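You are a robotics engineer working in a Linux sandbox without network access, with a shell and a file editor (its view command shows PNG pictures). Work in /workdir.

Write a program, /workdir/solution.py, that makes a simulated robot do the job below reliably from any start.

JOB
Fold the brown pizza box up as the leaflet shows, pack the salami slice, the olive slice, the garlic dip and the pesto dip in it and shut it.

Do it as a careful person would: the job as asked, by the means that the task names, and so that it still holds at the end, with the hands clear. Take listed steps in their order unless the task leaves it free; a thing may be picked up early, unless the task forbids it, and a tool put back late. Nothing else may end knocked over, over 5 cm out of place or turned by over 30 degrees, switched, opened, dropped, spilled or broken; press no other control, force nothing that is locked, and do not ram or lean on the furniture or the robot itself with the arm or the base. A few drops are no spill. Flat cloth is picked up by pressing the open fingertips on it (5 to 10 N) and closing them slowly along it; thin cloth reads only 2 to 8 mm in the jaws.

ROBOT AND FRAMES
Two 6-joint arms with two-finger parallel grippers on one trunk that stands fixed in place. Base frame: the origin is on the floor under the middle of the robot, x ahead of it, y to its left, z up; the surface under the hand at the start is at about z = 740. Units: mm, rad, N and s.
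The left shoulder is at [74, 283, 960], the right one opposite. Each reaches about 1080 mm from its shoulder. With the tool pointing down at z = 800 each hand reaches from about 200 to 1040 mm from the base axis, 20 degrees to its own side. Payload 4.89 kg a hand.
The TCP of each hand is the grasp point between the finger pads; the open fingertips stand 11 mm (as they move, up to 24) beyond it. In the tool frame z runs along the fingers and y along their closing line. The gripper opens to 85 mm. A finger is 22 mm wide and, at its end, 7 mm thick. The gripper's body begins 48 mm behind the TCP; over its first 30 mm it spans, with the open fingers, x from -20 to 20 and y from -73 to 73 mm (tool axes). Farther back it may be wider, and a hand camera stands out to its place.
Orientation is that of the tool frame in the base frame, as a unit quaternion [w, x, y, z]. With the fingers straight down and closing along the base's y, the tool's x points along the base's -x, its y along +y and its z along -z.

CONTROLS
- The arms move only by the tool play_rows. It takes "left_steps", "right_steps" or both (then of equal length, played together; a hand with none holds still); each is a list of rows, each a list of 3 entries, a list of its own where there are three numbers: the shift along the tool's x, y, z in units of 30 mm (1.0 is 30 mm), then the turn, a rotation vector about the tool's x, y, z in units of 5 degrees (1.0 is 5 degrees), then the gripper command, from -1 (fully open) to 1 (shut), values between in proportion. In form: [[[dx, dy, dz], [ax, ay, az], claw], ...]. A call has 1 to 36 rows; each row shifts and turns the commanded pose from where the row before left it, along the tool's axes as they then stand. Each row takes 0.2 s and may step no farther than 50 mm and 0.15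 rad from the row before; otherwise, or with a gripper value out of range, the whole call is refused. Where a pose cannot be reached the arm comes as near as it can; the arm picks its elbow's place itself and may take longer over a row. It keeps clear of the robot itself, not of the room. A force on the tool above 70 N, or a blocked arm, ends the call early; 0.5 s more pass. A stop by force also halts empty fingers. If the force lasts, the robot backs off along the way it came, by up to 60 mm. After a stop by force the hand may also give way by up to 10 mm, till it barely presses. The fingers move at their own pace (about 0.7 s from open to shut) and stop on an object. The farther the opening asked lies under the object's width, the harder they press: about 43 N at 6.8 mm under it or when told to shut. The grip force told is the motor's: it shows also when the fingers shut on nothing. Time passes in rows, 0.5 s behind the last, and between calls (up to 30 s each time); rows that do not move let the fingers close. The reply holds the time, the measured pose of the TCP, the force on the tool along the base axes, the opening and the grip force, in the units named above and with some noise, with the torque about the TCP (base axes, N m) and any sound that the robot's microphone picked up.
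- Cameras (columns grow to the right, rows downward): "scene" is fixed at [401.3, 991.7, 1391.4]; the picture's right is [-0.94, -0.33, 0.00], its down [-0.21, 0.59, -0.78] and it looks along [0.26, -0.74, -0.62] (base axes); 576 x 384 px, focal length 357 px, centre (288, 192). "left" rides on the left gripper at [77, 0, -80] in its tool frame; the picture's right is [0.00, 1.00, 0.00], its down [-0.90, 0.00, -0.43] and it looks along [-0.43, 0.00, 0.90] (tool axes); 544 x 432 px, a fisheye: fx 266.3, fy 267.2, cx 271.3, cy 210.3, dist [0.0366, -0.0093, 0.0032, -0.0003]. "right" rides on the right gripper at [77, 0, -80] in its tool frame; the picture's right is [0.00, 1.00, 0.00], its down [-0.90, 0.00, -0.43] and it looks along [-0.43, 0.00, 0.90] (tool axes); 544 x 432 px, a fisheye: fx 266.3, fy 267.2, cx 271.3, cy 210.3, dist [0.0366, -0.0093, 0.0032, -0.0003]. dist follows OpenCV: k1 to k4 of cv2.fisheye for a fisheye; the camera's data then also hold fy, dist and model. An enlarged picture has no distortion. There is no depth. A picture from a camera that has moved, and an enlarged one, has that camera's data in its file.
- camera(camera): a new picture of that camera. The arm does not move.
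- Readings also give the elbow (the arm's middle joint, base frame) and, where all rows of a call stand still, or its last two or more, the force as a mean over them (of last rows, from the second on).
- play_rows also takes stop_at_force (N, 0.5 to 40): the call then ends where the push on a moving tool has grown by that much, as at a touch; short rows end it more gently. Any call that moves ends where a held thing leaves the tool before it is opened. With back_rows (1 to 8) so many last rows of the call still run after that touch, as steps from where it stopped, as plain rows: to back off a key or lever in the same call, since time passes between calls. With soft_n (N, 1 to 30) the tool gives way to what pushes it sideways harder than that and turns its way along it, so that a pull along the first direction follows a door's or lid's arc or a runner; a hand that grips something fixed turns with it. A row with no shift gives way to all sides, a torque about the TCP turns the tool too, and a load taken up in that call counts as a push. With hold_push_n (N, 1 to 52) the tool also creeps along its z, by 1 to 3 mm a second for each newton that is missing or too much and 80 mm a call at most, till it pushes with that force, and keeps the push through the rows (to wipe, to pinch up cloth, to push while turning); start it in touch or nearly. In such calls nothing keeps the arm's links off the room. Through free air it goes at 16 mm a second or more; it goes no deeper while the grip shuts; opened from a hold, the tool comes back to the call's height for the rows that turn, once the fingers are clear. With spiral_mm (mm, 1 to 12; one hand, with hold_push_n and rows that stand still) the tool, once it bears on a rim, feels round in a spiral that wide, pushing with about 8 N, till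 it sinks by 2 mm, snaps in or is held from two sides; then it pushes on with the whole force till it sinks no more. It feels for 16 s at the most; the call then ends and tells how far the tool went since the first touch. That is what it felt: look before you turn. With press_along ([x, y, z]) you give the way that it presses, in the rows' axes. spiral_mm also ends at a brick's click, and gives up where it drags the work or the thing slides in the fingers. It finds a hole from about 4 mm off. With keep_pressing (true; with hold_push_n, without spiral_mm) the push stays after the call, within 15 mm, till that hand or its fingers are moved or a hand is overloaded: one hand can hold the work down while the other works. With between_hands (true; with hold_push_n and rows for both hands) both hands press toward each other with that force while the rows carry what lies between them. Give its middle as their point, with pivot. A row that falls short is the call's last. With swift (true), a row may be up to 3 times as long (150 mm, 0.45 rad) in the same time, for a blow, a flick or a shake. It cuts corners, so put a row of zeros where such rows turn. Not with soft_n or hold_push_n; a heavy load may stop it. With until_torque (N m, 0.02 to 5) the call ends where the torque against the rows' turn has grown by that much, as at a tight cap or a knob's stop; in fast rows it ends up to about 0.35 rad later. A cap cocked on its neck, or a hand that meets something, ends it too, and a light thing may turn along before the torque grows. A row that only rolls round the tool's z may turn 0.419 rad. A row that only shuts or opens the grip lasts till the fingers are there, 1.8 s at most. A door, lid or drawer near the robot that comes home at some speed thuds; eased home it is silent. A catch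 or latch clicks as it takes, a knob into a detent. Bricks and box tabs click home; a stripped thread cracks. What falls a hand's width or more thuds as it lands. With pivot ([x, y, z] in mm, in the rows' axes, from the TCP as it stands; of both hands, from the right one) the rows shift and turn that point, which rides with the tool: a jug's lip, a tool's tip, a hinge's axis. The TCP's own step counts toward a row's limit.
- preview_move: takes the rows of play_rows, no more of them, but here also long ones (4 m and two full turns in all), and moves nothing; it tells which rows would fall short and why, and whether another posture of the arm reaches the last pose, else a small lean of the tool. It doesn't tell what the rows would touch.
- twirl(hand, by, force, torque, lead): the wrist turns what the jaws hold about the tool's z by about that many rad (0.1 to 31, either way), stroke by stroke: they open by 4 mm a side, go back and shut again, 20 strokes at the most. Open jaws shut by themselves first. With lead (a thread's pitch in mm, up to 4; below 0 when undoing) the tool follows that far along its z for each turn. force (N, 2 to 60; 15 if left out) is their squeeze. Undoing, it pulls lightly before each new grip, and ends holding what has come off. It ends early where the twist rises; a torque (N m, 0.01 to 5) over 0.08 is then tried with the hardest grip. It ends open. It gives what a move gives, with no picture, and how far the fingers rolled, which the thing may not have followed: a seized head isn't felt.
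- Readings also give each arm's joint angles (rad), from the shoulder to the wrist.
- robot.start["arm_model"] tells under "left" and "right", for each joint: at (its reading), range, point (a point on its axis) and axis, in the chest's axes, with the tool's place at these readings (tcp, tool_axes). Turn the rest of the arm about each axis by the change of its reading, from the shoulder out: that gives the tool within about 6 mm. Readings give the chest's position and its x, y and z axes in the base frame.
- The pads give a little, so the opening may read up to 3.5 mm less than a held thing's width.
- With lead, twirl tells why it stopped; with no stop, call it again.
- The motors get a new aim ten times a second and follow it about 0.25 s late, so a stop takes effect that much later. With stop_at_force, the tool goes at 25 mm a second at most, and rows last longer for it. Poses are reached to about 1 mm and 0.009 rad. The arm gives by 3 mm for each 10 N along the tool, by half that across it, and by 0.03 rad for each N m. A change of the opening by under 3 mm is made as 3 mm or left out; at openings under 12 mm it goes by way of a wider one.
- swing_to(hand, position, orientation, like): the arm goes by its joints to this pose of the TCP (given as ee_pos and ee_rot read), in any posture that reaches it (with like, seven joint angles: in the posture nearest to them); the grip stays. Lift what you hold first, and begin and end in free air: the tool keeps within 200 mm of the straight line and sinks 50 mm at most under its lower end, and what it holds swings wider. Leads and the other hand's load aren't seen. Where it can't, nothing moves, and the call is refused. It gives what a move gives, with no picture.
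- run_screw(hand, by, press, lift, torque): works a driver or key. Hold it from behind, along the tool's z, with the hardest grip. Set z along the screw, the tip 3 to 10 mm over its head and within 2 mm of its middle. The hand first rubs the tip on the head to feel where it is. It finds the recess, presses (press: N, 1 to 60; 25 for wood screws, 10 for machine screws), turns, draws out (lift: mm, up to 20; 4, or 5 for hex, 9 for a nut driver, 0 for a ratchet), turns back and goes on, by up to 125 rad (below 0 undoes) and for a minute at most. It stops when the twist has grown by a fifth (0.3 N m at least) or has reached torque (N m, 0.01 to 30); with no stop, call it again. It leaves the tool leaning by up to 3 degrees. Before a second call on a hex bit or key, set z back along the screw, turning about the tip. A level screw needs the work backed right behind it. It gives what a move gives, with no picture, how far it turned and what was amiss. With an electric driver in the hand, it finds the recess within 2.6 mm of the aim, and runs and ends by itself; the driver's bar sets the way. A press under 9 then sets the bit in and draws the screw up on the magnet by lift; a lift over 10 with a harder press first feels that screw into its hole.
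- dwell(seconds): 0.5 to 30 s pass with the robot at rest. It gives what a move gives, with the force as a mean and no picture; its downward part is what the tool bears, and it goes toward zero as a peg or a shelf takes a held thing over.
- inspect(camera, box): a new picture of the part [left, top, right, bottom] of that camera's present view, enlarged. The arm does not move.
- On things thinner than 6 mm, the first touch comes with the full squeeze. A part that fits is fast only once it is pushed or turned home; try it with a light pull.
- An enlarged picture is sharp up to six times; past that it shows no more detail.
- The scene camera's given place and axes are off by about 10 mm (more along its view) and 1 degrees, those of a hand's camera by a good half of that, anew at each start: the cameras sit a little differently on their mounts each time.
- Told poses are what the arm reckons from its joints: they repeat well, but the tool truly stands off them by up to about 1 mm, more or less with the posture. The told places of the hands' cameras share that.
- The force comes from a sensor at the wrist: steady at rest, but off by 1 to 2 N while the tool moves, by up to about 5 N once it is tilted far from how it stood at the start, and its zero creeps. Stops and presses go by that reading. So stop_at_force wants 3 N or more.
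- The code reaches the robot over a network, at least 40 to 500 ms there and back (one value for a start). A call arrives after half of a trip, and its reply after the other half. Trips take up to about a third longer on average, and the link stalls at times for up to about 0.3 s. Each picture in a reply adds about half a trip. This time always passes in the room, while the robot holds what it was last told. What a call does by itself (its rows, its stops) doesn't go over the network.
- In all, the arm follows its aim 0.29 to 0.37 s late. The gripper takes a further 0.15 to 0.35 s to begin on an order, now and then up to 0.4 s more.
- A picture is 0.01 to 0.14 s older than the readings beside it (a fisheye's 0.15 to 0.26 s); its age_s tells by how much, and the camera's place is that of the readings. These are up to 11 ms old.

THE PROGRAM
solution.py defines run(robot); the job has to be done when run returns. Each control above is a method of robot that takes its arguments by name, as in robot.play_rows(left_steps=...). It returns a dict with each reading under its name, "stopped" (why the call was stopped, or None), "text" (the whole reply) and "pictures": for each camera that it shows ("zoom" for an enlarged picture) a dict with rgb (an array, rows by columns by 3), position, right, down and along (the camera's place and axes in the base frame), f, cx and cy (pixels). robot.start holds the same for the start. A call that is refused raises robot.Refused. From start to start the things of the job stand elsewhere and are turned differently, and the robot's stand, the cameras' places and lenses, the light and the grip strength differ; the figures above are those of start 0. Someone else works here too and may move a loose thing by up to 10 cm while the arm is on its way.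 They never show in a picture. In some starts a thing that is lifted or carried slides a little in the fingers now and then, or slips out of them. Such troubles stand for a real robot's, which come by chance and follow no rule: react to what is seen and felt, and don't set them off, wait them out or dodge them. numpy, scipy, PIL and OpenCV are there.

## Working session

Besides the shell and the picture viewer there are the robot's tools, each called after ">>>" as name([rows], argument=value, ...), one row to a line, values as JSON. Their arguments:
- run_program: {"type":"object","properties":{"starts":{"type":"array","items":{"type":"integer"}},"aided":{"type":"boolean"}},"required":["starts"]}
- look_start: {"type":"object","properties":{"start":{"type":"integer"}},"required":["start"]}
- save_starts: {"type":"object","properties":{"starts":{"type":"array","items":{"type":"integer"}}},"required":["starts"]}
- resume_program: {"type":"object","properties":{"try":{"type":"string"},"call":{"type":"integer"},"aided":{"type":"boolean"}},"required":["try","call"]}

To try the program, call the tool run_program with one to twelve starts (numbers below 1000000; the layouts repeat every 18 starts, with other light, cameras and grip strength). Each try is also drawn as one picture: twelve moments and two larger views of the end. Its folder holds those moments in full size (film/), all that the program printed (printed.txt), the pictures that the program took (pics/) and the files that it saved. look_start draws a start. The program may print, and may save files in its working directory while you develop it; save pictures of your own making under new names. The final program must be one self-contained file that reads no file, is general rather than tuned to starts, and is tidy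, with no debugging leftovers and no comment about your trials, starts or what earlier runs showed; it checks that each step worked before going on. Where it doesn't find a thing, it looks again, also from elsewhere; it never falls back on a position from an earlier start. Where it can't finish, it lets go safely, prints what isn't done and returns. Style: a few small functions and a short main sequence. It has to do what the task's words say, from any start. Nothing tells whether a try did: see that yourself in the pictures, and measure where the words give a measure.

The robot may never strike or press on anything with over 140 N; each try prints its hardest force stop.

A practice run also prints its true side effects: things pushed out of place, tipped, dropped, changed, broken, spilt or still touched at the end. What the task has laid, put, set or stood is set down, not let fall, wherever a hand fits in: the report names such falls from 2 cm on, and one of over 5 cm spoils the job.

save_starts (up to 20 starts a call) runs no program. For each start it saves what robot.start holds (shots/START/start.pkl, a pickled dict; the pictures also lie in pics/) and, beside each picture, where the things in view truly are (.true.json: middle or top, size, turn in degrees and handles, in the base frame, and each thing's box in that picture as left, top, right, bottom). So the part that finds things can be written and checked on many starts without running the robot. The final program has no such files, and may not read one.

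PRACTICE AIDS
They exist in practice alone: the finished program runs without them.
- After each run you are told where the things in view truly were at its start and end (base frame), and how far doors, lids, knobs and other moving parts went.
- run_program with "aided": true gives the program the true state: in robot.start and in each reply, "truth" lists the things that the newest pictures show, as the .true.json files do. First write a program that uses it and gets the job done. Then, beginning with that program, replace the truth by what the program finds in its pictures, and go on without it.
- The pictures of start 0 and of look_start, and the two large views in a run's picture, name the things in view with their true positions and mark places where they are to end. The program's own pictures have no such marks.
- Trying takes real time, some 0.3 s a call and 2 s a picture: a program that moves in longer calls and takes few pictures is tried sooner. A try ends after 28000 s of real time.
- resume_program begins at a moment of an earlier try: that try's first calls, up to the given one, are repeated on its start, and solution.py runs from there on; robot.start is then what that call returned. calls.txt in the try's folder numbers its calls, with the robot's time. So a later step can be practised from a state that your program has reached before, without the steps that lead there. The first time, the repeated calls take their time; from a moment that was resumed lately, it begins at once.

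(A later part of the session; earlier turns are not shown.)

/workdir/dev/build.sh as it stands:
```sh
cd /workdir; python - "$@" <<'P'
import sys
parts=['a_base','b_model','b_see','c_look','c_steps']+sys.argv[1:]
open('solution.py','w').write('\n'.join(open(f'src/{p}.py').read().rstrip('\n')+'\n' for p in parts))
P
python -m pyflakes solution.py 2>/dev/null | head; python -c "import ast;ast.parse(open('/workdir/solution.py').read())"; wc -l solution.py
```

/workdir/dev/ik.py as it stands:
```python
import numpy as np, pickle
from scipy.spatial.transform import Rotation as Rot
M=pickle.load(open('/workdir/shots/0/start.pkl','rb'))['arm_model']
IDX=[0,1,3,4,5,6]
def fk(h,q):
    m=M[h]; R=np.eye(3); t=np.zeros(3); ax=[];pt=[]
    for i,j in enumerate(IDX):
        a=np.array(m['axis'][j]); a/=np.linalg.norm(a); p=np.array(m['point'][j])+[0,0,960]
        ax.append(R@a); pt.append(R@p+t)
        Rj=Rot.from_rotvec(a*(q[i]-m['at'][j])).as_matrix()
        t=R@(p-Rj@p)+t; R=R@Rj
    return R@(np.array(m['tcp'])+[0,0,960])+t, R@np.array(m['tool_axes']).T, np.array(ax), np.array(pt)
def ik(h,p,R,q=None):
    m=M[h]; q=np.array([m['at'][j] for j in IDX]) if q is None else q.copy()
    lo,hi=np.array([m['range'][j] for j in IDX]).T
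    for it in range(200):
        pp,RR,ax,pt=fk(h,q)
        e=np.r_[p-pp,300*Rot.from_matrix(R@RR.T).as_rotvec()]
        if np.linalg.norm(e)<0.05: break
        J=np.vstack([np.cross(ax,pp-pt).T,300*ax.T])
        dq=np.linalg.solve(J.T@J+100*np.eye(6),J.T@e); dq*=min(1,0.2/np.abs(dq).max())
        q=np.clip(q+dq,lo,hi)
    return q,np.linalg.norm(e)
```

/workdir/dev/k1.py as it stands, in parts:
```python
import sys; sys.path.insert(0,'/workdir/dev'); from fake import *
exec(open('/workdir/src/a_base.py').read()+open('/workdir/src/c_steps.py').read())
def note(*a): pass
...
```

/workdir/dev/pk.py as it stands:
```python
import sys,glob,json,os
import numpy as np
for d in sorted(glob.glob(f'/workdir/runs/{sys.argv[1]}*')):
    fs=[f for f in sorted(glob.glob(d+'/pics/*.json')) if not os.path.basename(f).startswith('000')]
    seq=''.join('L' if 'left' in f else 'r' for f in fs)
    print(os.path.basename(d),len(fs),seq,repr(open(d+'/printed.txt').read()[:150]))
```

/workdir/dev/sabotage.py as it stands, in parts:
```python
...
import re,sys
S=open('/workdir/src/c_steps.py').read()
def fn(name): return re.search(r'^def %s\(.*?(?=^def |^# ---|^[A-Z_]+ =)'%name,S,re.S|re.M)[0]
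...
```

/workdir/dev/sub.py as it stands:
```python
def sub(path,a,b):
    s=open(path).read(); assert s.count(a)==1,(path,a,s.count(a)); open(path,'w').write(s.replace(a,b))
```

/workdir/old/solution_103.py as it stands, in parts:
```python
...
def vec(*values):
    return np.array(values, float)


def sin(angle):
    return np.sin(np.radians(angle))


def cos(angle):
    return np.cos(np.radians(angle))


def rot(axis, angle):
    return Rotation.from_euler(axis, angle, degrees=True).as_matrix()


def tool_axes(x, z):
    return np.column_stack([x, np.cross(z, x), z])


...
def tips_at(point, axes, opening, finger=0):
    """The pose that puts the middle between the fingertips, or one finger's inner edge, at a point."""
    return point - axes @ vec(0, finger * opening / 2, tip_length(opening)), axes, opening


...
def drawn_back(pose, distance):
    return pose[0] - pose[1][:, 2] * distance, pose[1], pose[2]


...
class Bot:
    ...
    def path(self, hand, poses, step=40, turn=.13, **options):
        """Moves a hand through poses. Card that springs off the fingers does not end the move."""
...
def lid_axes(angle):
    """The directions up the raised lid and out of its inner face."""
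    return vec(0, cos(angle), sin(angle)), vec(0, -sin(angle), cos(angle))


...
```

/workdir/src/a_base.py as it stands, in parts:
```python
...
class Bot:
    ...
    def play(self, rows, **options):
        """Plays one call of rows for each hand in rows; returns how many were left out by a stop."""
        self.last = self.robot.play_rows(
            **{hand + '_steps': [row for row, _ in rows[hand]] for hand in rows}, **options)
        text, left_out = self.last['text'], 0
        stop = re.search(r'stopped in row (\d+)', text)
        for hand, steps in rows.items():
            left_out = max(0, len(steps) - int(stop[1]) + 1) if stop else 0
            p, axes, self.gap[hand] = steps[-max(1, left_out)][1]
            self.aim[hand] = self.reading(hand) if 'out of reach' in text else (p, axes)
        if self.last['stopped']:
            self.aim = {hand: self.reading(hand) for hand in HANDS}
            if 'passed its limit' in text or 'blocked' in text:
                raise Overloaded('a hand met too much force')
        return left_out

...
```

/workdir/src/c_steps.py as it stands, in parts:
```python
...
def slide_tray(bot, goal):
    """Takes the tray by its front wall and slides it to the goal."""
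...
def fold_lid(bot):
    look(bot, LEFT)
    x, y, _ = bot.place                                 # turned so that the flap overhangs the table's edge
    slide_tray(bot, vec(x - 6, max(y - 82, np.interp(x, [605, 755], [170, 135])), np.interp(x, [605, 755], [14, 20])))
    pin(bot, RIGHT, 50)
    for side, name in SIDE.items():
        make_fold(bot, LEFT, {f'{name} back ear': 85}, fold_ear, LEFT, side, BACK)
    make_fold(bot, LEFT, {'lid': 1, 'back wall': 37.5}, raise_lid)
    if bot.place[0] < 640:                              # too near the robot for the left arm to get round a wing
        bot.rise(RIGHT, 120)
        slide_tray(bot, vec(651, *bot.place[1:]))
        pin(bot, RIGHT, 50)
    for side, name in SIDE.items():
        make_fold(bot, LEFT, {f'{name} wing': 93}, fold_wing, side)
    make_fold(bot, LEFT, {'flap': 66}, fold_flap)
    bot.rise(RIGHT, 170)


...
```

>>> run_program(starts=[211,212,213,214,216,217])

```text
start 211: the program ran to its end; ended at 899 s after 314 calls; force stops 0; side effects: none; picture: runs/105_start211/film.png
truly, at the start (base frame, mm): brown pizza box middle [695.0, 209.0, 741.0], turned 14.0 degrees; salami slice middle [739.0, -192.0, 760.0], turned -62.0 degrees; brown pizza box inside top [695.0, 211.0, 743.0], turned 14.0 degrees; olive slice middle [811.0, -153.0, 760.0], turned -62.0 degrees; garlic dip middle [868.0, -83.0, 763.0], turned -62.0 degrees; pesto dip middle [936.0, -126.0, 763.0], turned -62.0 degrees; brown pizza box left back ear middle [553.0, 299.0, 741.0], turned to 0.0 degrees (shut 90.0, open 0.0); brown pizza box back wall middle [666.0, 328.0, 741.0], turned to -0.0 degrees (shut 90.0, open 0.0); brown pizza box left side middle [582.0, 181.0, 741.0], turned to 0.0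 degrees (shut 90.0, open 0.0); soap valve middle [648.0, -305.0, 752.0], turned -90.0 degrees; bristle head middle [578.0, -375.0, 759.0], turned -90.0 degrees; brown pizza box left lid wing middle [534.0, 418.0, 741.0], turned to 0.0 degrees (shut 90.0, open 0.0); pump spring middle [678.0, -375.0, 753.0], turned -90.0 degrees; brown pizza box lid middle [638.0, 441.0, 741.0], turned to 0.0 degrees (shut 90.0, open 0.0); brown pizza box right back ear middle [779.0, 355.0, 741.0], turned to 0.0 degrees (shut 90.0, open 0.0); pump piston middle [748.0, -330.0, 754.0], turned -90.0 degrees
truly, at the end (base frame, mm): brown pizza box middle [660.0, 156.0, 741.0], turned 17.0 degrees; salami slice middle [647.0, 119.0, 753.0], turned 17.0 degrees; brown pizza box inside top [660.0, 157.0, 743.0], turned 17.0 degrees; olive slice middle [625.0, 188.0, 753.0], turned 17.0 degrees; garlic dip middle [719.0, 141.0, 756.0], turned -66.0 degrees; pesto dip middle [698.0, 210.0, 756.0], turned -63.0 degrees; brown pizza box wall top middle [687.0, 66.0, 792.0], turned to 87.7 degrees (shut 90.0, open 0.0); brown pizza box lid flap middle [685.0, 74.0, 771.0], turned to 87.2 degrees (shut 90.0, open 0.0); brown pizza box front wall middle [688.0, 63.0, 767.0], turned to 89.4 degrees (shut 90.0, open 0.0); brown pizza box inner wall middle [686.0, 70.0, 767.0], turned to 91.5 degrees (shut 90.0, open 0.0); brown pizza box lid middle [658.0, 162.0, 792.0], turned to 92.4 degrees (shut 90.0, open 0.0); brown pizza box right lid wing middle [742.0, 184.0, 772.0], turned to 92.0 degrees (shut 90.0, open 0.0); brown pizza box right side middle [748.0, 182.0, 767.0], turned to 90.1 degrees (shut 90.0, open 0.0); brown pizza box left lid wing middle [577.0, 134.0, 772.0], turned to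 92.4 degrees (shut 90.0, open 0.0); brown pizza box left side middle [573.0, 129.0, 767.0], turned to 90.4 degrees (shut 90.0, open 0.0); serving board middle [827.0, -145.0, 745.0], turned -62.0 degrees
truly, parts that move: brown pizza box left back ear turns from 90 (shut) to 0 (open) degrees: 0 at the start, -10.5 to 144 on the way, 89.5 at the end; brown pizza box back wall turns from 90 (shut) to 0 (open) degrees: -0 at the start, -0 to 90.5 on the way, 87.5 at the end; brown pizza box left side turns from 90 (shut) to 0 (open) degrees: 0 at the start, 0 to 139.7 on the way, 90.4 at the end; brown pizza box left lid wing turns from 90 (shut) to 0 (open) degrees: 0 at the start, 0 to 155 on the way, 92.4 at the end; brown pizza box lid turns from 90 (shut) to 0 (open) degrees: 0 at the start, -0.4 to 92.4 on the way, 92.4 at the end; brown pizza box right back ear turns from 90 (shut) to 0 (open) degrees: 0 at the start, -6.1 to 143.4 on the way, 89.5 at the end; brown pizza box right lid wing turns from 90 (shut) to 0 (open) degrees: 0 at the start, 0 to 154.4 on the way, 92 at the end; brown pizza box lid flap turns from 90 (shut) to 0 (open) degrees: 0 at the start, -0.1 to 111.8 on the way, 87.2 at the end

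start 212: the program ran to its end; ended at 847 s after 300 calls; force stops 0; side effects: none; picture: runs/105_start212/film.png
truly, at the start (base frame, mm): brown pizza box middle [681.0, 118.0, 741.0], turned 3.0 degrees; salami slice middle [756.0, -167.0, 760.0], turned 175.0 degrees; brown pizza box inside top [681.0, 120.0, 743.0], turned 3.0 degrees; olive slice middle [749.0, -249.0, 760.0], turned 175.0 degrees; garlic dip middle [776.0, -335.0, 763.0], turned 175.0 degrees; pesto dip middle [702.0, -368.0, 763.0], turned 175.0 degrees; soap valve middle [648.0, -405.0, 752.0], turned -90.0 degrees; pump spring middle [678.0, -475.0, 753.0], turned -90.0 degrees; pump piston middle [748.0, -430.0, 754.0], turned -90.0 degrees; bristle head middle [578.0, -475.0, 759.0], turned -90.0 degrees; serving board middle [747.0, -267.0, 745.0], turned 175.0 degrees; brush stand middle [658.0, -590.0, 751.0], turned -90.0 degrees; brown pizza box left side middle [564.0, 112.0, 741.0], turned to 0.0 degrees (shut 90.0, open 0.0); brown pizza box left back ear middle [558.0, 233.0, 741.0], turned to 0.0 degrees (shut 90.0, open 0.0); brown pizza box left front ear middle [571.0, -10.0, 741.0], turned to -0.0 degrees (shut 90.0, open 0.0); leaflet middle [937.0, -590.0, 873.0], turned -90.0 degrees
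truly, at the end (base frame, mm): brown pizza box middle [665.0, 156.0, 741.0], turned 17.0 degrees; salami slice middle [651.0, 118.0, 753.0], turned -163.0 degrees; brown pizza box inside top [664.0, 158.0, 743.0], turned 17.0 degrees; olive slice middle [629.0, 189.0, 753.0], turned -163.0 degrees; garlic dip middle [726.0, 141.0, 756.0], turned -174.0 degrees; pesto dip middle [701.0, 211.0, 756.0], turned -173.0 degrees; brown pizza box wall top middle [692.0, 67.0, 792.0], turned to 86.5 degrees (shut 90.0, open 0.0); brown pizza box lid flap middle [690.0, 75.0, 771.0], turned to 87.1 degrees (shut 90.0, open 0.0); brown pizza box front wall middle [693.0, 64.0, 767.0], turned to 89.4 degrees (shut 90.0, open 0.0); brown pizza box inner wall middle [691.0, 71.0, 767.0], turned to 92.7 degrees (shut 90.0, open 0.0); brown pizza box lid middle [662.0, 163.0, 791.0], turned to 92.5 degrees (shut 90.0, open 0.0); brown pizza box right lid wing middle [745.0, 185.0, 772.0], turned to 94.8 degrees (shut 90.0, open 0.0); brown pizza box right side middle [752.0, 183.0, 767.0], turned to 89.9 degrees (shut 90.0, open 0.0); brown pizza box left lid wing middle [581.0, 135.0, 772.0], turned to 93.5 degrees (shut 90.0, open 0.0); brown pizza box left side middle [577.0, 130.0, 767.0], turned to 90.1 degrees (shut 90.0, open 0.0); leaflet middle [964.0, 124.0, 885.0], turned -88.0 degrees
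truly, parts that move: brown pizza box left side turns from 90 (shut) to 0 (open) degrees: 0 at the start, 0 to 139.5 on the way, 90.1 at the end; brown pizza box left back ear turns from 90 (shut) to 0 (open) degrees: 0 at the start, -10.1 to 143.9 on the way, 89.5 at the end; brown pizza box left front ear turns from 90 (shut) to 0 (open) degrees: -0 at the start, -10.2 to 136.9 on the way, 89.6 at the end; brown pizza box back wall turns from 90 (shut) to 0 (open) degrees: -0 at the start, -0 to 90.5 on the way, 87.5 at the end; brown pizza box lid turns from 90 (shut) to 0 (open) degrees: 0 at the start, -0.5 to 92.5 on the way, 92.5 at the end; brown pizza box left lid wing turns from 90 (shut) to 0 (open) degrees: 0 at the start, -0.1 to 156.9 on the way, 93.5 at the end; brown pizza box right lid wing turns from 90 (shut) to 0 (open) degrees: 0 at the start, 0 to 159.1 on the way, 94.8 at the end; brown pizza box right back ear turns from 90 (shut) to 0 (open) degrees: 0 at the start, -4.8 to 143.9 on the way, 89.4 at the end

start 213: the program ran to its end; ended at 831 s after 317 calls; force stops 0; side effects: none; picture: runs/105_start213/film.png
truly, at the start (base frame, mm): brown pizza box middle [813.0, 68.0, 741.0], turned 19.0 degrees; salami slice middle [1025.0, -189.0, 760.0], turned 114.0 degrees; brown pizza box inside top [812.0, 70.0, 743.0], turned 19.0 degrees; olive slice middle [950.0, -223.0, 760.0], turned 114.0 degrees; garlic dip middle [889.0, -289.0, 763.0], turned 114.0 degrees; pesto dip middle [824.0, -241.0, 763.0], turned 114.0 degrees; brown pizza box left back ear middle [663.0, 144.0, 741.0], turned to 0.0 degrees (shut 90.0, open 0.0); bristle head middle [678.0, -475.0, 759.0], turned -90.0 degrees; brown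 pizza box left lid wing middle [633.0, 261.0, 741.0], turned to 0.0 degrees (shut 90.0, open 0.0); soap valve middle [748.0, -405.0, 752.0], turned -90.0 degrees; brown pizza box left side middle [702.0, 30.0, 741.0], turned to 0.0 degrees (shut 90.0, open 0.0); pump spring middle [778.0, -475.0, 753.0], turned -90.0 degrees; brown pizza box back wall middle [773.0, 183.0, 741.0], turned to -0.0 degrees (shut 90.0, open 0.0); brown pizza box lid middle [735.0, 293.0, 741.0], turned to 0.0 degrees (shut 90.0, open 0.0); pump piston middle [848.0, -430.0, 754.0], turned -90.0 degrees; brush stand middle [758.0, -590.0, 751.0], turned -90.0 degrees
truly, at the end (base frame, mm): brown pizza box middle [762.0, 134.0, 741.0], turned 21.0 degrees; salami slice middle [752.0, 95.0, 753.0], turned -160.0 degrees; brown pizza box inside top [761.0, 136.0, 743.0], turned 21.0 degrees; olive slice middle [725.0, 163.0, 753.0], turned -159.0 degrees; garlic dip middle [822.0, 121.0, 756.0], turned 126.0 degrees; pesto dip middle [797.0, 191.0, 756.0], turned 122.0 degrees; brown pizza box wall top middle [795.0, 47.0, 792.0], turned to 86.9 degrees (shut 90.0, open 0.0); brown pizza box lid flap middle [792.0, 54.0, 771.0], turned to 87.1 degrees (shut 90.0, open 0.0); brown pizza box front wall middle [796.0, 43.0, 767.0], turned to 89.4 degrees (shut 90.0, open 0.0); brown pizza box inner wall middle [794.0, 50.0, 767.0], turned to 92.2 degrees (shut 90.0, open 0.0); brown pizza box lid middle [759.0, 141.0, 791.0], turned to 92.6 degrees (shut 90.0, open 0.0); brown pizza box right lid wing middle [841.0, 168.0, 772.0], turned to 94.0 degrees (shut 90.0, open 0.0); brown pizza box right side middle [847.0, 166.0, 767.0], turned to 90.3 degrees (shut 90.0, open 0.0); brown pizza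 box left lid wing middle [680.0, 107.0, 772.0], turned to 93.2 degrees (shut 90.0, open 0.0); brown pizza box left side middle [676.0, 102.0, 767.0], turned to 90.3 degrees (shut 90.0, open 0.0); brown pizza box back wall middle [727.0, 225.0, 767.0], turned to 87.5 degrees (shut 90.0, open 0.0)
truly, parts that move: brown pizza box left back ear turns from 90 (shut) to 0 (open) degrees: 0 at the start, -10.1 to 143.6 on the way, 89.5 at the end; brown pizza box left lid wing turns from 90 (shut) to 0 (open) degrees: 0 at the start, 0 to 156.4 on the way, 93.2 at the end; brown pizza box left side turns from 90 (shut) to 0 (open) degrees: 0 at the start, 0 to 139.4 on the way, 90.3 at the end; brown pizza box back wall turns from 90 (shut) to 0 (open) degrees: -0 at the start, -0 to 90.5 on the way, 87.5 at the end; brown pizza box lid turns from 90 (shut) to 0 (open) degrees: 0 at the start, -0.5 to 92.6 on the way, 92.6 at the end; brown pizza box right back ear turns from 90 (shut) to 0 (open) degrees: 0 at the start, -5.6 to 143.8 on the way, 89.5 at the end; brown pizza box right lid wing turns from 90 (shut) to 0 (open) degrees: 0 at the start, 0 to 157.8 on the way, 94 at the end; brown pizza box lid flap turns from 90 (shut) to 0 (open) degrees: 0 at the start, -1.1 to 111.5 on the way, 87.1 at the end

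start 214: the program ran to its end; ended at 824 s after 305 calls; force stops 0; side effects: none; picture: runs/105_start214/film.png
truly, at the start (base frame, mm): brown pizza box middle [747.0, 289.0, 741.0], turned 4.0 degrees; salami slice middle [700.0, -42.0, 760.0], turned -100.0 degrees; brown pizza box inside top [747.0, 291.0, 743.0], turned 4.0 degrees; olive slice middle [781.0, -56.0, 760.0], turned -100.0 degrees; garlic dip middle [869.0, -36.0, 763.0], turned -100.0 degrees; pesto dip middle [896.0, -112.0, 763.0], turned -100.0 degrees; soap valve middle [648.0, -255.0, 752.0], turned -90.0 degrees; bristle head middle [578.0, -325.0, 759.0], turned -90.0 degrees; pump spring middle [678.0, -325.0, 753.0], turned -90.0 degrees; pump piston middle [748.0, -280.0, 754.0], turned -90.0 degrees; brown pizza box left back ear middle [622.0, 402.0, 741.0], turned to 0.0 degrees (shut 90.0, open 0.0); brown pizza box back wall middle [739.0, 411.0, 741.0], turned to -0.0 degrees (shut 90.0, open 0.0); serving board middle [798.0, -59.0, 745.0], turned -100.0 degrees; brown pizza box left lid wing middle [624.0, 523.0, 741.0], turned to 0.0 degrees (shut 90.0, open 0.0); brown pizza box left side middle [631.0, 281.0, 741.0], turned to 0.0 degrees (shut 90.0, open 0.0); brown pizza box lid middle [730.0, 527.0, 741.0], turned to 0.0 degrees (shut 90.0, open 0.0)
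truly, at the end (base frame, mm): brown pizza box middle [661.0, 182.0, 741.0], turned 17.0 degrees; salami slice middle [647.0, 145.0, 753.0], turned -162.0 degrees; brown pizza box inside top [660.0, 184.0, 743.0], turned 17.0 degrees; olive slice middle [625.0, 214.0, 753.0], turned -162.0 degrees; garlic dip middle [721.0, 168.0, 756.0], turned -107.0 degrees; pesto dip middle [698.0, 237.0, 756.0], turned -103.0 degrees; brown pizza box wall top middle [689.0, 93.0, 792.0], turned to 86.9 degrees (shut 90.0, open 0.0); brown pizza box lid flap middle [686.0, 101.0, 773.0], turned to 87.5 degrees (shut 90.0, open 0.0); brown pizza box front wall middle [690.0, 90.0, 767.0], turned to 89.4 degrees (shut 90.0, open 0.0); brown pizza box inner wall middle [688.0, 96.0, 767.0], turned to 92.3 degrees (shut 90.0, open 0.0); brown pizza box lid middle [659.0, 189.0, 792.0], turned to 92.0 degrees (shut 90.0, open 0.0); brown pizza box right lid wing middle [742.0, 211.0, 773.0], turned to 92.7 degrees (shut 90.0, open 0.0); brown pizza box right side middle [748.0, 209.0, 767.0], turned to 89.9 degrees (shut 90.0, open 0.0); brown pizza box left lid wing middle [577.0, 160.0, 773.0], turned to 92.1 degrees (shut 90.0, open 0.0); serving board middle [798.0, -59.0, 745.0], turned -100.0 degrees; brown pizza box left side middle [574.0, 155.0, 767.0], turned to 90.6 degrees (shut 90.0, open 0.0)
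truly, parts that move: brown pizza box left back ear turns from 90 (shut) to 0 (open) degrees: 0 at the start, -9.8 to 144.4 on the way, 89.5 at the end; brown pizza box back wall turns from 90 (shut) to 0 (open) degrees: -0 at the start, -0 to 90.5 on the way, 87.4 at the end; brown pizza box left lid wing turns from 90 (shut) to 0 (open) degrees: 0 at the start, 0 to 154.5 on the way, 92.1 at the end; brown pizza box left side turns from 90 (shut) to 0 (open) degrees: 0 at the start, 0 to 139.3 on the way, 90.6 at the end; brown pizza box lid turns from 90 (shut) to 0 (open) degrees: 0 at the start, -0.4 to 92 on the way, 92 at the end; brown pizza box right lid wing turns from 90 (shut) to 0 (open) degrees: 0 at the start, 0 to 155.5 on the way, 92.7 at the end; brown pizza box right back ear turns from 90 (shut) to 0 (open) degrees: 0 at the start, -7.1 to 142.8 on the way, 89.4 at the end; brown pizza box lid flap turns from 90 (shut) to 0 (open) degrees: 0 at the start, 0 to 112.2 on the way, 87.5 at the end

start 216: the program ran to its end; ended at 892 s after 332 calls; force stops 0; side effects: none; picture: runs/105_start216/film.png
truly, at the start (base frame, mm): brown pizza box middle [662.0, 275.0, 741.0], turned 18.0 degrees; salami slice middle [921.0, -108.0, 760.0], turned 73.0 degrees; brown pizza box inside top [662.0, 276.0, 743.0], turned 18.0 degrees; olive slice middle [843.0, -83.0, 760.0], turned 73.0 degrees; garlic dip middle [753.0, -92.0, 763.0], turned 73.0 degrees; pesto dip middle [736.0, -13.0, 763.0], turned 73.0 degrees; soap valve middle [598.0, -255.0, 752.0], turned -90.0 degrees; bristle head middle [528.0, -325.0, 759.0], turned -90.0 degrees; brown pizza box left back ear middle [515.0, 355.0, 741.0], turned to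 0.0 degrees (shut 90.0, open 0.0); brown pizza box left side middle [551.0, 239.0, 741.0], turned to 0.0 degrees (shut 90.0, open 0.0); pump spring middle [628.0, -325.0, 753.0], turned -90.0 degrees; brown pizza box back wall middle [625.0, 391.0, 741.0], turned to -0.0 degrees (shut 90.0, open 0.0); pump piston middle [698.0, -280.0, 754.0], turned -90.0 degrees; brown pizza box left lid wing middle [487.0, 473.0, 741.0], turned to 0.0 degrees (shut 90.0, open 0.0); brown pizza box lid middle [590.0, 502.0, 741.0], turned to 0.0 degrees (shut 90.0, open 0.0); brush stand middle [608.0, -440.0, 751.0], turned -90.0 degrees
truly, at the end (base frame, mm): brown pizza box middle [652.0, 183.0, 741.0], turned 16.0 degrees; salami slice middle [638.0, 146.0, 753.0], turned 16.0 degrees; brown pizza box inside top [651.0, 185.0, 743.0], turned 16.0 degrees; olive slice middle [617.0, 217.0, 753.0], turned 16.0 degrees; garlic dip middle [712.0, 167.0, 756.0], turned 71.0 degrees; pesto dip middle [690.0, 238.0, 756.0], turned 57.0 degrees; brown pizza box wall top middle [677.0, 93.0, 792.0], turned to 86.9 degrees (shut 90.0, open 0.0); brown pizza box lid flap middle [675.0, 101.0, 771.0], turned to 87.1 degrees (shut 90.0, open 0.0); brown pizza box front wall middle [678.0, 90.0, 767.0], turned to 89.4 degrees (shut 90.0, open 0.0); brown pizza box inner wall middle [676.0, 97.0, 767.0], turned to 92.3 degrees (shut 90.0, open 0.0); brown pizza box lid middle [650.0, 190.0, 791.0], turned to 92.5 degrees (shut 90.0, open 0.0); brown pizza box left lid wing middle [567.0, 163.0, 772.0], turned to 89.5 degrees (shut 90.0, open 0.0); brown pizza box left side middle [564.0, 158.0, 767.0], turned to 90.2 degrees (shut 90.0, open 0.0); brown pizza box right lid wing middle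 [733.0, 210.0, 772.0], turned to 93.0 degrees (shut 90.0, open 0.0); brown pizza box right side middle [740.0, 208.0, 767.0], turned to 90.2 degrees (shut 90.0, open 0.0); serving board middle [825.0, -78.0, 745.0], turned 73.0 degrees
truly, parts that move: brown pizza box left back ear turns from 90 (shut) to 0 (open) degrees: 0 at the start, -9.7 to 143.8 on the way, 89.5 at the end; brown pizza box left side turns from 90 (shut) to 0 (open) degrees: 0 at the start, 0 to 139.3 on the way, 90.2 at the end; brown pizza box back wall turns from 90 (shut) to 0 (open) degrees: -0 at the start, -0.1 to 90.5 on the way, 87.5 at the end; brown pizza box left lid wing turns from 90 (shut) to 0 (open) degrees: 0 at the start, 0 to 155.5 on the way, 89.5 at the end; brown pizza box lid turns from 90 (shut) to 0 (open) degrees: 0 at the start, -0.5 to 92.5 on the way, 92.5 at the end; brown pizza box right back ear turns from 90 (shut) to 0 (open) degrees: 0 at the start, -7.5 to 144.3 on the way, 89.5 at the end; brown pizza box right lid wing turns from 90 (shut) to 0 (open) degrees: 0 at the start, 0 to 156.5 on the way, 93 at the end; brown pizza box front wall turns from 90 (shut) to 0 (open) degrees: -0 at the start, -0.1 to 90.6 on the way, 89.4 at the end

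start 217: the program ran to its end; ended at 827 s after 306 calls; force stops 0; side effects: none; picture: runs/105_start217/film.png
truly, at the start (base frame, mm): brown pizza box middle [809.0, 128.0, 741.0], turned 2.0 degrees; salami slice middle [740.0, -165.0, 760.0], turned -96.0 degrees; brown pizza box inside top [809.0, 130.0, 743.0], turned 2.0 degrees; olive slice middle [821.0, -174.0, 760.0], turned -96.0 degrees; garlic dip middle [907.0, -148.0, 763.0], turned -96.0 degrees; pesto dip middle [940.0, -222.0, 763.0], turned -96.0 degrees; bristle head middle [678.0, -475.0, 759.0], turned -90.0 degrees; brown pizza box left side middle [692.0, 124.0, 741.0], turned to 0.0 degrees (shut 90.0, open 0.0); soap valve middle [748.0, -405.0, 752.0], turned -90.0 degrees; brown pizza box left back ear middle [689.0, 245.0, 741.0], turned to 0.0 degrees (shut 90.0, open 0.0); brown pizza box left front ear middle [697.0, 2.0, 741.0], turned to -0.0 degrees (shut 90.0, open 0.0); pump spring middle [778.0, -475.0, 753.0], turned -90.0 degrees; brown pizza box back wall middle [805.0, 250.0, 741.0], turned to -0.0 degrees (shut 90.0, open 0.0); brown pizza box left lid wing middle [695.0, 366.0, 741.0], turned to 0.0 degrees (shut 90.0, open 0.0); brown pizza box front wall middle [813.0, 6.0, 741.0], turned to -0.0 degrees (shut 90.0, open 0.0); pump piston middle [848.0, -430.0, 754.0], turned -90.0 degrees
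truly, at the end (base frame, mm): brown pizza box middle [762.0, 135.0, 741.0], turned 20.0 degrees; salami slice middle [751.0, 96.0, 753.0], turned -160.0 degrees; brown pizza box inside top [762.0, 136.0, 743.0], turned 20.0 degrees; olive slice middle [725.0, 165.0, 753.0], turned -160.0 degrees; garlic dip middle [824.0, 123.0, 756.0], turned -94.0 degrees; pesto dip middle [796.0, 192.0, 756.0], turned -89.0 degrees; brown pizza box wall top middle [795.0, 47.0, 792.0], turned to 87.4 degrees (shut 90.0, open 0.0); brown pizza box lid flap middle [792.0, 55.0, 771.0], turned to 87.1 degrees (shut 90.0, open 0.0); brown pizza box front wall middle [796.0, 44.0, 767.0], turned to 89.4 degrees (shut 90.0, open 0.0); brown pizza box inner wall middle [794.0, 50.0, 767.0], turned to 91.7 degrees (shut 90.0, open 0.0); brown pizza box lid middle [760.0, 141.0, 791.0], turned to 92.5 degrees (shut 90.0, open 0.0); brown pizza box right lid wing middle [841.0, 168.0, 772.0], turned to 93.9 degrees (shut 90.0, open 0.0); brown pizza box right side middle [848.0, 166.0, 767.0], turned to 90.4 degrees (shut 90.0, open 0.0); brown pizza box left lid wing middle [680.0, 108.0, 772.0], turned to 92.3 degrees (shut 90.0, open 0.0); brown pizza box left side middle [677.0, 103.0, 767.0], turned to 89.8 degrees (shut 90.0, open 0.0); serving board middle [839.0, -175.0, 745.0], turned -96.0 degrees
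truly, parts that move: brown pizza box left side turns from 90 (shut) to 0 (open) degrees: 0 at the start, 0 to 137.9 on the way, 89.8 at the end; brown pizza box left back ear turns from 90 (shut) to 0 (open) degrees: 0 at the start, -6.8 to 142.6 on the way, 89.4 at the end; brown pizza box left front ear turns from 90 (shut) to 0 (open) degrees: -0 at the start, -6.8 to 140.6 on the way, 89.6 at the end; brown pizza box back wall turns from 90 (shut) to 0 (open) degrees: -0 at the start, -0 to 90.5 on the way, 87.5 at the end; brown pizza box left lid wing turns from 90 (shut) to 0 (open) degrees: 0 at the start, 0 to 154.9 on the way, 92.3 at the end; brown pizza box front wall turns from 90 (shut) to 0 (open) degrees: -0 at the start, -0.1 to 90.6 on the way, 89.4 at the end; brown pizza box lid turns from 90 (shut) to 0 (open) degrees: 0 at the start, -0.5 to 92.5 on the way, 92.5 at the end; brown pizza box right back ear turns from 90 (shut) to 0 (open) degrees: 0 at the start, -6.4 to 144.5 on the way, 89.5 at the end
```

```bash
cd /workdir && python dev/pk.py 105; cat > src/z_p5.py <<'P'

def run(robot):
    print(robot.start['stopped'])
    print(robot.start['text'])
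P
bash dev/build.sh z_p5
```

```text
105_start211 55 LLLLLLLLrrrLLLrrrrrLLLLLLLLLrrrrrrrrrrrrrrrrrrrrrrrrrLr ''
105_start212 53 LLLLLLrrrLLLrrrrrLLLLLLLLLrrrrrrrrrrrrrrrrrrrrrrrrrLr ''
105_start213 57 LLLLLLLrrrLLLrrrrrLLLLLLLLLrrrrrrrrrrrrrrrrrrrrrrrrrrrrLr ''
105_start214 54 LLLLLLLrrrLLLrrrrrLLLLLLLLLrrrrrrrrrrrrrrrrrrrrrrrrrLr ''
105_start216 57 LLLLLLLrrrLLLrrrrrLLLLLLLLLLLrrrrrrrrrrrrrrrrrrrrrrrrrrLr ''
105_start217 54 LLLLLLLrrrLLLrrrrrLLLLLLLLLrrrrrrrrrrrrrrrrrrrrrrrrrLr ''
1217 solution.py
```

>>> resume_program(try="103_start204", call=139)

```text
start 204: the program ran to its end; ended at 430 s after 0 calls; force stops 0; side effects: pizza box is still touched; picture: runs/106_start204/film.png
truly, at the start (base frame, mm): brown pizza box middle [700.0, 134.0, 741.0], turned 22.0 degrees; salami slice middle [847.0, -231.0, 760.0], turned 76.0 degrees; brown pizza box inside top [700.0, 135.0, 743.0], turned 22.0 degrees; olive slice middle [767.0, -211.0, 760.0], turned 76.0 degrees; garlic dip middle [678.0, -225.0, 763.0], turned 76.0 degrees; pesto dip middle [657.0, -147.0, 763.0], turned 76.0 degrees; bristle head middle [578.0, -425.0, 759.0], turned -90.0 degrees; soap valve middle [648.0, -355.0, 752.0], turned -90.0 degrees; pump spring middle [678.0, -425.0, 753.0], turned -90.0 degrees; brown pizza box left back ear middle [547.0, 202.0, 741.0], turned to 0.0 degrees (shut 90.0, open 0.0); pump piston middle [748.0, -380.0, 754.0], turned -90.0 degrees; brown pizza box left lid wing middle [511.0, 318.0, 741.0], turned to 0.0 degrees (shut 90.0, open 0.0); brush stand middle [658.0, -540.0, 751.0], turned -90.0 degrees; brown pizza box left side middle [592.0, 90.0, 741.0], turned to 0.0 degrees (shut 90.0, open 0.0); brown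 pizza box back wall middle [655.0, 247.0, 741.0], turned to -0.0 degrees (shut 90.0, open 0.0); serving board middle [750.0, -207.0, 745.0], turned 76.0 degrees
truly, at the end (base frame, mm): brown pizza box middle [658.0, 157.0, 741.0], turned 16.0 degrees; salami slice middle [847.0, -231.0, 760.0], turned 76.0 degrees; brown pizza box inside top [658.0, 159.0, 743.0], turned 16.0 degrees; olive slice middle [767.0, -211.0, 760.0], turned 76.0 degrees; garlic dip middle [678.0, -225.0, 763.0], turned 76.0 degrees; pesto dip middle [657.0, -147.0, 763.0], turned 76.0 degrees; brown pizza box inner wall middle [684.0, 71.0, 767.0], turned to 91.7 degrees (shut 90.0, open 0.0); brown pizza box front wall middle [686.0, 64.0, 767.0], turned to 89.4 degrees (shut 90.0, open 0.0); brown pizza box wall top middle [685.0, 68.0, 792.0], turned to 87.5 degrees (shut 90.0, open 0.0); brown pizza box right front ear middle [744.0, 85.0, 766.0], turned to 89.6 degrees (shut 90.0, open 0.0); brown pizza box left front ear middle [625.0, 50.0, 766.0], turned to 89.6 degrees (shut 90.0, open 0.0); brown pizza box right side middle [746.0, 183.0, 767.0], turned to 90.9 degrees (shut 90.0, open 0.0); brown pizza box left lid wing middle [497.0, 331.0, 829.0], turned to 0.1 degrees (shut 90.0, open 0.0); brown pizza box left side middle [571.0, 132.0, 767.0], turned to 90.6 degrees (shut 90.0, open 0.0); brown pizza box lid flap middle [575.0, 443.0, 896.0], turned to 1.4 degrees (shut 90.0, open 0.0); brown pizza box right back ear middle [693.0, 266.0, 766.0], turned to 87.1 degrees (shut 90.0, open 0.0)
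truly, parts that move: brown pizza box left back ear turns from 90 (shut) to 0 (open) degrees: 0 at the start, -9.5 to 144.2 on the way, 86.7 at the end; brown pizza box left lid wing turns from 90 (shut) to 0 (open) degrees: 0 at the start, 0 to 0.2 on the way, 0.1 at the end; brown pizza box left side turns from 90 (shut) to 0 (open) degrees: 0 at the start, 0 to 139.2 on the way, 90.6 at the end; brown pizza box back wall turns from 90 (shut) to 0 (open) degrees: -0 at the start, -0 to 89.2 on the way, 36.9 at the end; brown pizza box lid turns from 90 (shut) to 0 (open) degrees: -0 at the start, -0.5 to 12.9 on the way, 11 at the end; brown pizza box right lid wing turns from 90 (shut) to 0 (open) degrees: 0 at the start, 0 to 0.1 on the way, 0.1 at the end; brown pizza box right back ear turns from 90 (shut) to 0 (open) degrees: 0 at the start, -6.1 to 145.6 on the way, 87.1 at the end; brown pizza box lid flap turns from 90 (shut) to 0 (open) degrees: 0 at the start, 0 to 2.4 on the way, 1.4 at the end
None
time: 430.1
left_ee_pos: [446.5, 387.9, 895.6]
left_ee_rot: [0.255, -0.22, 0.862, -0.379]
left_contact_force: [-1.5, -0.2, 3.6]
left_torque: [0.34, 0.08, 0.19]
left_opening: 71.2
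left_grasp_force: 0.1
left_joint angles: [-0.932, -0.225, 0.0, 2.777, 2.429, 0.628, -0.494]
left_elbow: [9.0, 340.2, 1374.0]
left hand out of reach, approached as far as the arm can: row 1 (row 1: the arm would meet the robot's body; short by 10.0 mm and 0.0 rad)
right_ee_pos: [671.5, 115.9, 764.4]
right_ee_rot: [-0.136, 0.781, -0.583, -0.176]
right_contact_force: [-4.7, -2.6, 44.6]
right_still pressing with: 45
right_torque: [-0.07, 0.29, -0.13]
right_opening: 54.4
right_grasp_force: 13.4
right_joint angles: [0.422, 0.953, 0.0, 1.25, 2.274, 1.127, -1.419]
right_elbow: [373.0, -272.0, 1206.0]
left joints allow a turn about the tool's z of: [2.443, -3.491]
chest position: [-1.0, -0.0, 959.9]
chest axes: [[1.0, 0.0, 0.001], [0.0, 1.0, 0.0001], [-0.001, -0.0001, 1.0]]
```

```bash
cd /workdir && bash dev/build.sh; cmp solution.py old/solution_103.py && echo same
```

```text
1212 solution.py
same
```

```bash
cd /workdir && grep -H "robot's body" runs/*/log.txt | cut -c1-260 | sed 's/ d (.*|//' | head -20; cat > dev/wingik.py <<'P'
import sys; sys.path.insert(0,'/workdir/dev')
from ik import *
exec(open('/workdir/old/solution_103.py').read())
def poses(side=-1):
    def at(lid, angle, reach, opening, slant):
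        up, inward = lid_axes(lid)
        out = vec(side, 0, 0) * cos(angle) + inward * sin(angle)
        axes = tool_axes(side * (up * sin(slant) - out * cos(slant)), -up * cos(slant) - out * sin(slant))
        return tips_at(vec(side * 87, 96.5, 1.5) + 195.5 * up + reach * out, axes, opening)
    fork=lambda a,o=0: at(40,a,30,o,25)
    def pinch(angle, wider=0, out=0):
        half = (180 - angle) / 2
        return at(43, -half, 10 + out - 27 * cos(half), 54 * sin(half) + 3 / cos(half) + wider, 30)
    return dict(b90=drawn_back(fork(0,70),90),b45=drawn_back(fork(0,70),45),b22=drawn_back(fork(0,70),22),f0=fork(0,70),f20=fork(20),f45=fork(45),f90=fork(90),pb=drawn_back(pinch(67,16,40),55),p67=pinch(67),p120=pinch(120),p163=pinch(163),p90=drawn_back(pinch(90,12,35),60))
q0=np.array([-0.932,-0.225,2.777,2.429,0.628,-0.494])
p,R,ax,pt=fk('left',q0); print(p.round(1)); print(pt.round()); print(np.round(M['left']['range'],2).tolist())
P=poses(); print(list(P))
for place in [(659.5,158,16.6),(658,157,16),(652,170,14),(651,170,15),(655,170,14),(652,183,15),(659,170,16.5),(665,170,16),(659,180,17),(712,143,18.5),(640,170,14)]:
    out=[]
    for k,(p,a,o) in P.items():
        Rz=rot('z',place[2]); q,e=ik('left',vec(*place[:2],740)+Rz@p,Rz@a,q0); out.append(q[2])
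    print(place,np.round(out,3))
P
python dev/wingik.py
```

```text
runs/045_start10/log.txt:138 fold_wing l (-157.5 321.6 191.5) (-3.5 0.3 45.1) left hand out of reach, approached as far as the arm can: row 27 (row 27: the arm would meet the robot's body; short by 5.0 mm and 0.035 ra
runs/045_start10/log.txt:139 fold_wing l (-126.7 263.1 141.7) (-3.5 0.7 44.5) left hand out of reach, approached as far as the arm can: row 3 (row 3: the arm would meet the robot's body; short by 8.0 mm and 0.0 rad)
runs/045_start10/log.txt:140 fold_wing l (-126.7 262.8 141.3) (-3.8 0.3 45.0) left hand out of reach, approached as far as the arm can: row 1 (row 1: the arm would meet the robot's body; short by 3.0 mm and 0.087 rad)
runs/045_start10/log.txt:142 fold_wing l (-126.5 262.5 141.9) (-3.5 0.3 45.0) left hand out of reach, approached as far as the arm can: row 1 (row 1: the arm would meet the robot's body; short by 4.0 mm and 0.105 rad
runs/045_start17/log.txt:144 fold_wing l (-152.9 324.0 194.4) (-5.0 -1.5 44.3) left hand out of reach, approached as far as the arm can: row 27 (row 27: the arm would meet the robot's body; short by 11.0 mm and 0.087
runs/045_start17/log.txt:145 fold_wing l (-151.5 320.2 191.6) (-5.0 -1.5 44.8) left hand out of reach, approached as far as the arm can: row 1 (row 1: the arm would meet the robot's body; short by 26.0 mm and 0.017 r
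runs/045_start17/log.txt:146 fold_wing l (-128.5 267.0 148.7) (-5.3 -1.4 44.8) left hand out of reach, approached as far as the arm can: row 2 (row 2: the arm would meet the robot's body; short by 7.0 mm and 0.017 rad)
runs/048_start18/log.txt:154 fold_wing l (-151.0 324.4 195.9) (-7.6 -1.0 45.5) left hand out of reach, approached as far as the arm can: row 26 (row 26: the arm would meet the robot's body; short by 13.0 mm and 0.105 
runs/048_start18/log.txt:155 fold_wing l (-150.7 324.2 195.7) (-7.7 -0.9 45.8) left hand out of reach, approached as far as the arm can: row 1 (row 1: the arm would meet the robot's body; short by 31.0 mm and 0.035 r
runs/048_start18/log.txt:156 fold_wing l (-150.1 324.3 196.3) (-7.4 -1.0 45.9) left hand out of reach, approached as far as the arm can: row 1 (row 1: the arm would meet the robot's body; short by 28.0 mm and 0.07 rad)
runs/048_start18/log.txt:158 fold_wing l (-149.8 323.8 195.9) (-7.0 -0.6 45.9) left hand out of reach, approached as far as the arm can: row 1 (row 1: the arm would meet the robot's body; short by 6.0 mm and 0.105 rad
[447.  387.9 895.1]
[[  60.  420.  960.]
 [ 171.  338.  960.]
 [   9.  340. 1374.]
 [ 139.  515. 1048.]
 [ 241.  439. 1048.]
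 [ 361.  465.  978.]]
[[-2.97, 2.97], [-1.66, 1.95], [0.0, 0.0], [0.03, 2.86], [-1.15, 4.76], [-2.97, 2.97], [-3.05, 3.05]]
['b90', 'b45', 'b22', 'f0', 'f20', 'f45', 'f90', 'pb', 'p67', 'p120', 'p163', 'p90']
(659.5, 158, 16.6) [2.688 2.759 2.78  2.784 2.733 2.592 2.265 2.498 2.519 2.695 2.725 2.589]
(658, 157, 16) [2.68  2.749 2.77  2.775 2.726 2.586 2.26  2.485 2.506 2.685 2.717 2.577]
(652, 170, 14) [2.624 2.69  2.713 2.725 2.689 2.561 2.238 2.412 2.436 2.625 2.678 2.504]
(651, 170, 15) [2.644 2.713 2.738 2.75  2.71  2.579 2.256 2.442 2.464 2.653 2.702 2.532]
(655, 170, 14) [2.622 2.687 2.709 2.719 2.682 2.554 2.231 2.407 2.431 2.62  2.671 2.5  ]
(652, 183, 15) [2.622 2.69  2.715 2.729 2.694 2.568 2.247 2.413 2.437 2.628 2.685 2.504]
(659, 170, 16.5) [2.668 2.738 2.76  2.768 2.722 2.585 2.26  2.472 2.493 2.675 2.714 2.563]
(665, 170, 16) [2.656 2.72  2.739 2.744 2.7   2.564 2.238 2.448 2.469 2.651 2.688 2.541]
(659, 180, 17) [2.661 2.732 2.756 2.766 2.722 2.587 2.263 2.465 2.487 2.672 2.715 2.555]
(712, 143, 18.5) [2.716 2.734 2.721 2.695 2.642 2.497 2.169 2.503 2.512 2.606 2.612 2.609]
(640, 170, 14) [2.631 2.703 2.731 2.747 2.712 2.587 2.267 2.432 2.456 2.646 2.707 2.52 ]
```

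```bash
cd /workdir && python - <<'P'
exec(open('dev/sub.py').read())
sub('src/c_steps.py','''    x, y, _ = bot.place                                 # turned so that the flap overhangs the table's edge
    slide_tray(bot, vec(x - 6, max(y - 82, np.interp(x, [605, 755], [170, 135])), np.interp(x, [605, 755], [14, 20])))
''','''    x, y, _ = bot.place                                 # near the robot the left elbow needs more room
    least_y, yaw = np.interp(x, [660, 755], [170, 135]), np.interp(x, [660, 755], [14, 20])
    slide_tray(bot, vec(x - 6, max(y - 82, least_y), yaw))                  # the flap is to overhang the table's edge
''')
sub('src/a_base.py','''            if self.last['stopped']:
                return

    def go''','''            if self.last['stopped'] or 'out of reach' in self.last['text']:
                return

    def go''')
P
sed -i 's/^for place in .*/for place in [(659,170,14.5),(659,170,15.5),(710,153,17.3),(710,153,18.3),(762,134,21),(757,156,21),(745,134,20)]:/' dev/wingik.py; python dev/wingik.py | tail -7; bash dev/build.sh; awk 'length>120' solution.py | wc -l; diff solution.py old/solution_103.py; cp solution.py old/solution_107.py; cp -r src old/src_ctx12c
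```

```text
(659, 170, 14.5) [2.629 2.693 2.714 2.722 2.684 2.553 2.229 2.415 2.438 2.625 2.672 2.508]
(659, 170, 15.5) [2.649 2.716 2.737 2.745 2.703 2.569 2.245 2.443 2.465 2.65  2.693 2.535]
(710, 153, 17.3) [2.675 2.701 2.693 2.674 2.624 2.483 2.153 2.449 2.464 2.585 2.595 2.555]
(710, 153, 18.3) [2.698 2.724 2.715 2.693 2.641 2.497 2.168 2.48  2.493 2.605 2.612 2.585]
(762, 134, 21) [2.699 2.661 2.627 2.588 2.541 2.4   2.076 2.524 2.454 2.49  2.499 2.628]
(757, 156, 21) [2.686 2.665 2.637 2.602 2.555 2.413 2.086 2.487 2.455 2.507 2.514 2.597]
(745, 134, 20) [2.711 2.69  2.66  2.624 2.575 2.433 2.107 2.518 2.483 2.529 2.536 2.627]
1213 solution.py
0
156c156
<             if self.last['stopped'] or 'out of reach' in self.last['text']:
---
>             if self.last['stopped']:
1163,1165c1163,1164
<     x, y, _ = bot.place                                 # near the robot the left elbow needs more room
<     least_y, yaw = np.interp(x, [660, 755], [170, 135]), np.interp(x, [660, 755], [14, 20])
<     slide_tray(bot, vec(x - 6, max(y - 82, least_y), yaw))                  # the flap is to overhang the table's edge
---
>     x, y, _ = bot.place                                 # turned so that the flap overhangs the table's edge
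>     slide_tray(bot, vec(x - 6, max(y - 82, np.interp(x, [605, 755], [170, 135])), np.interp(x, [605, 755], [14, 20])))
```

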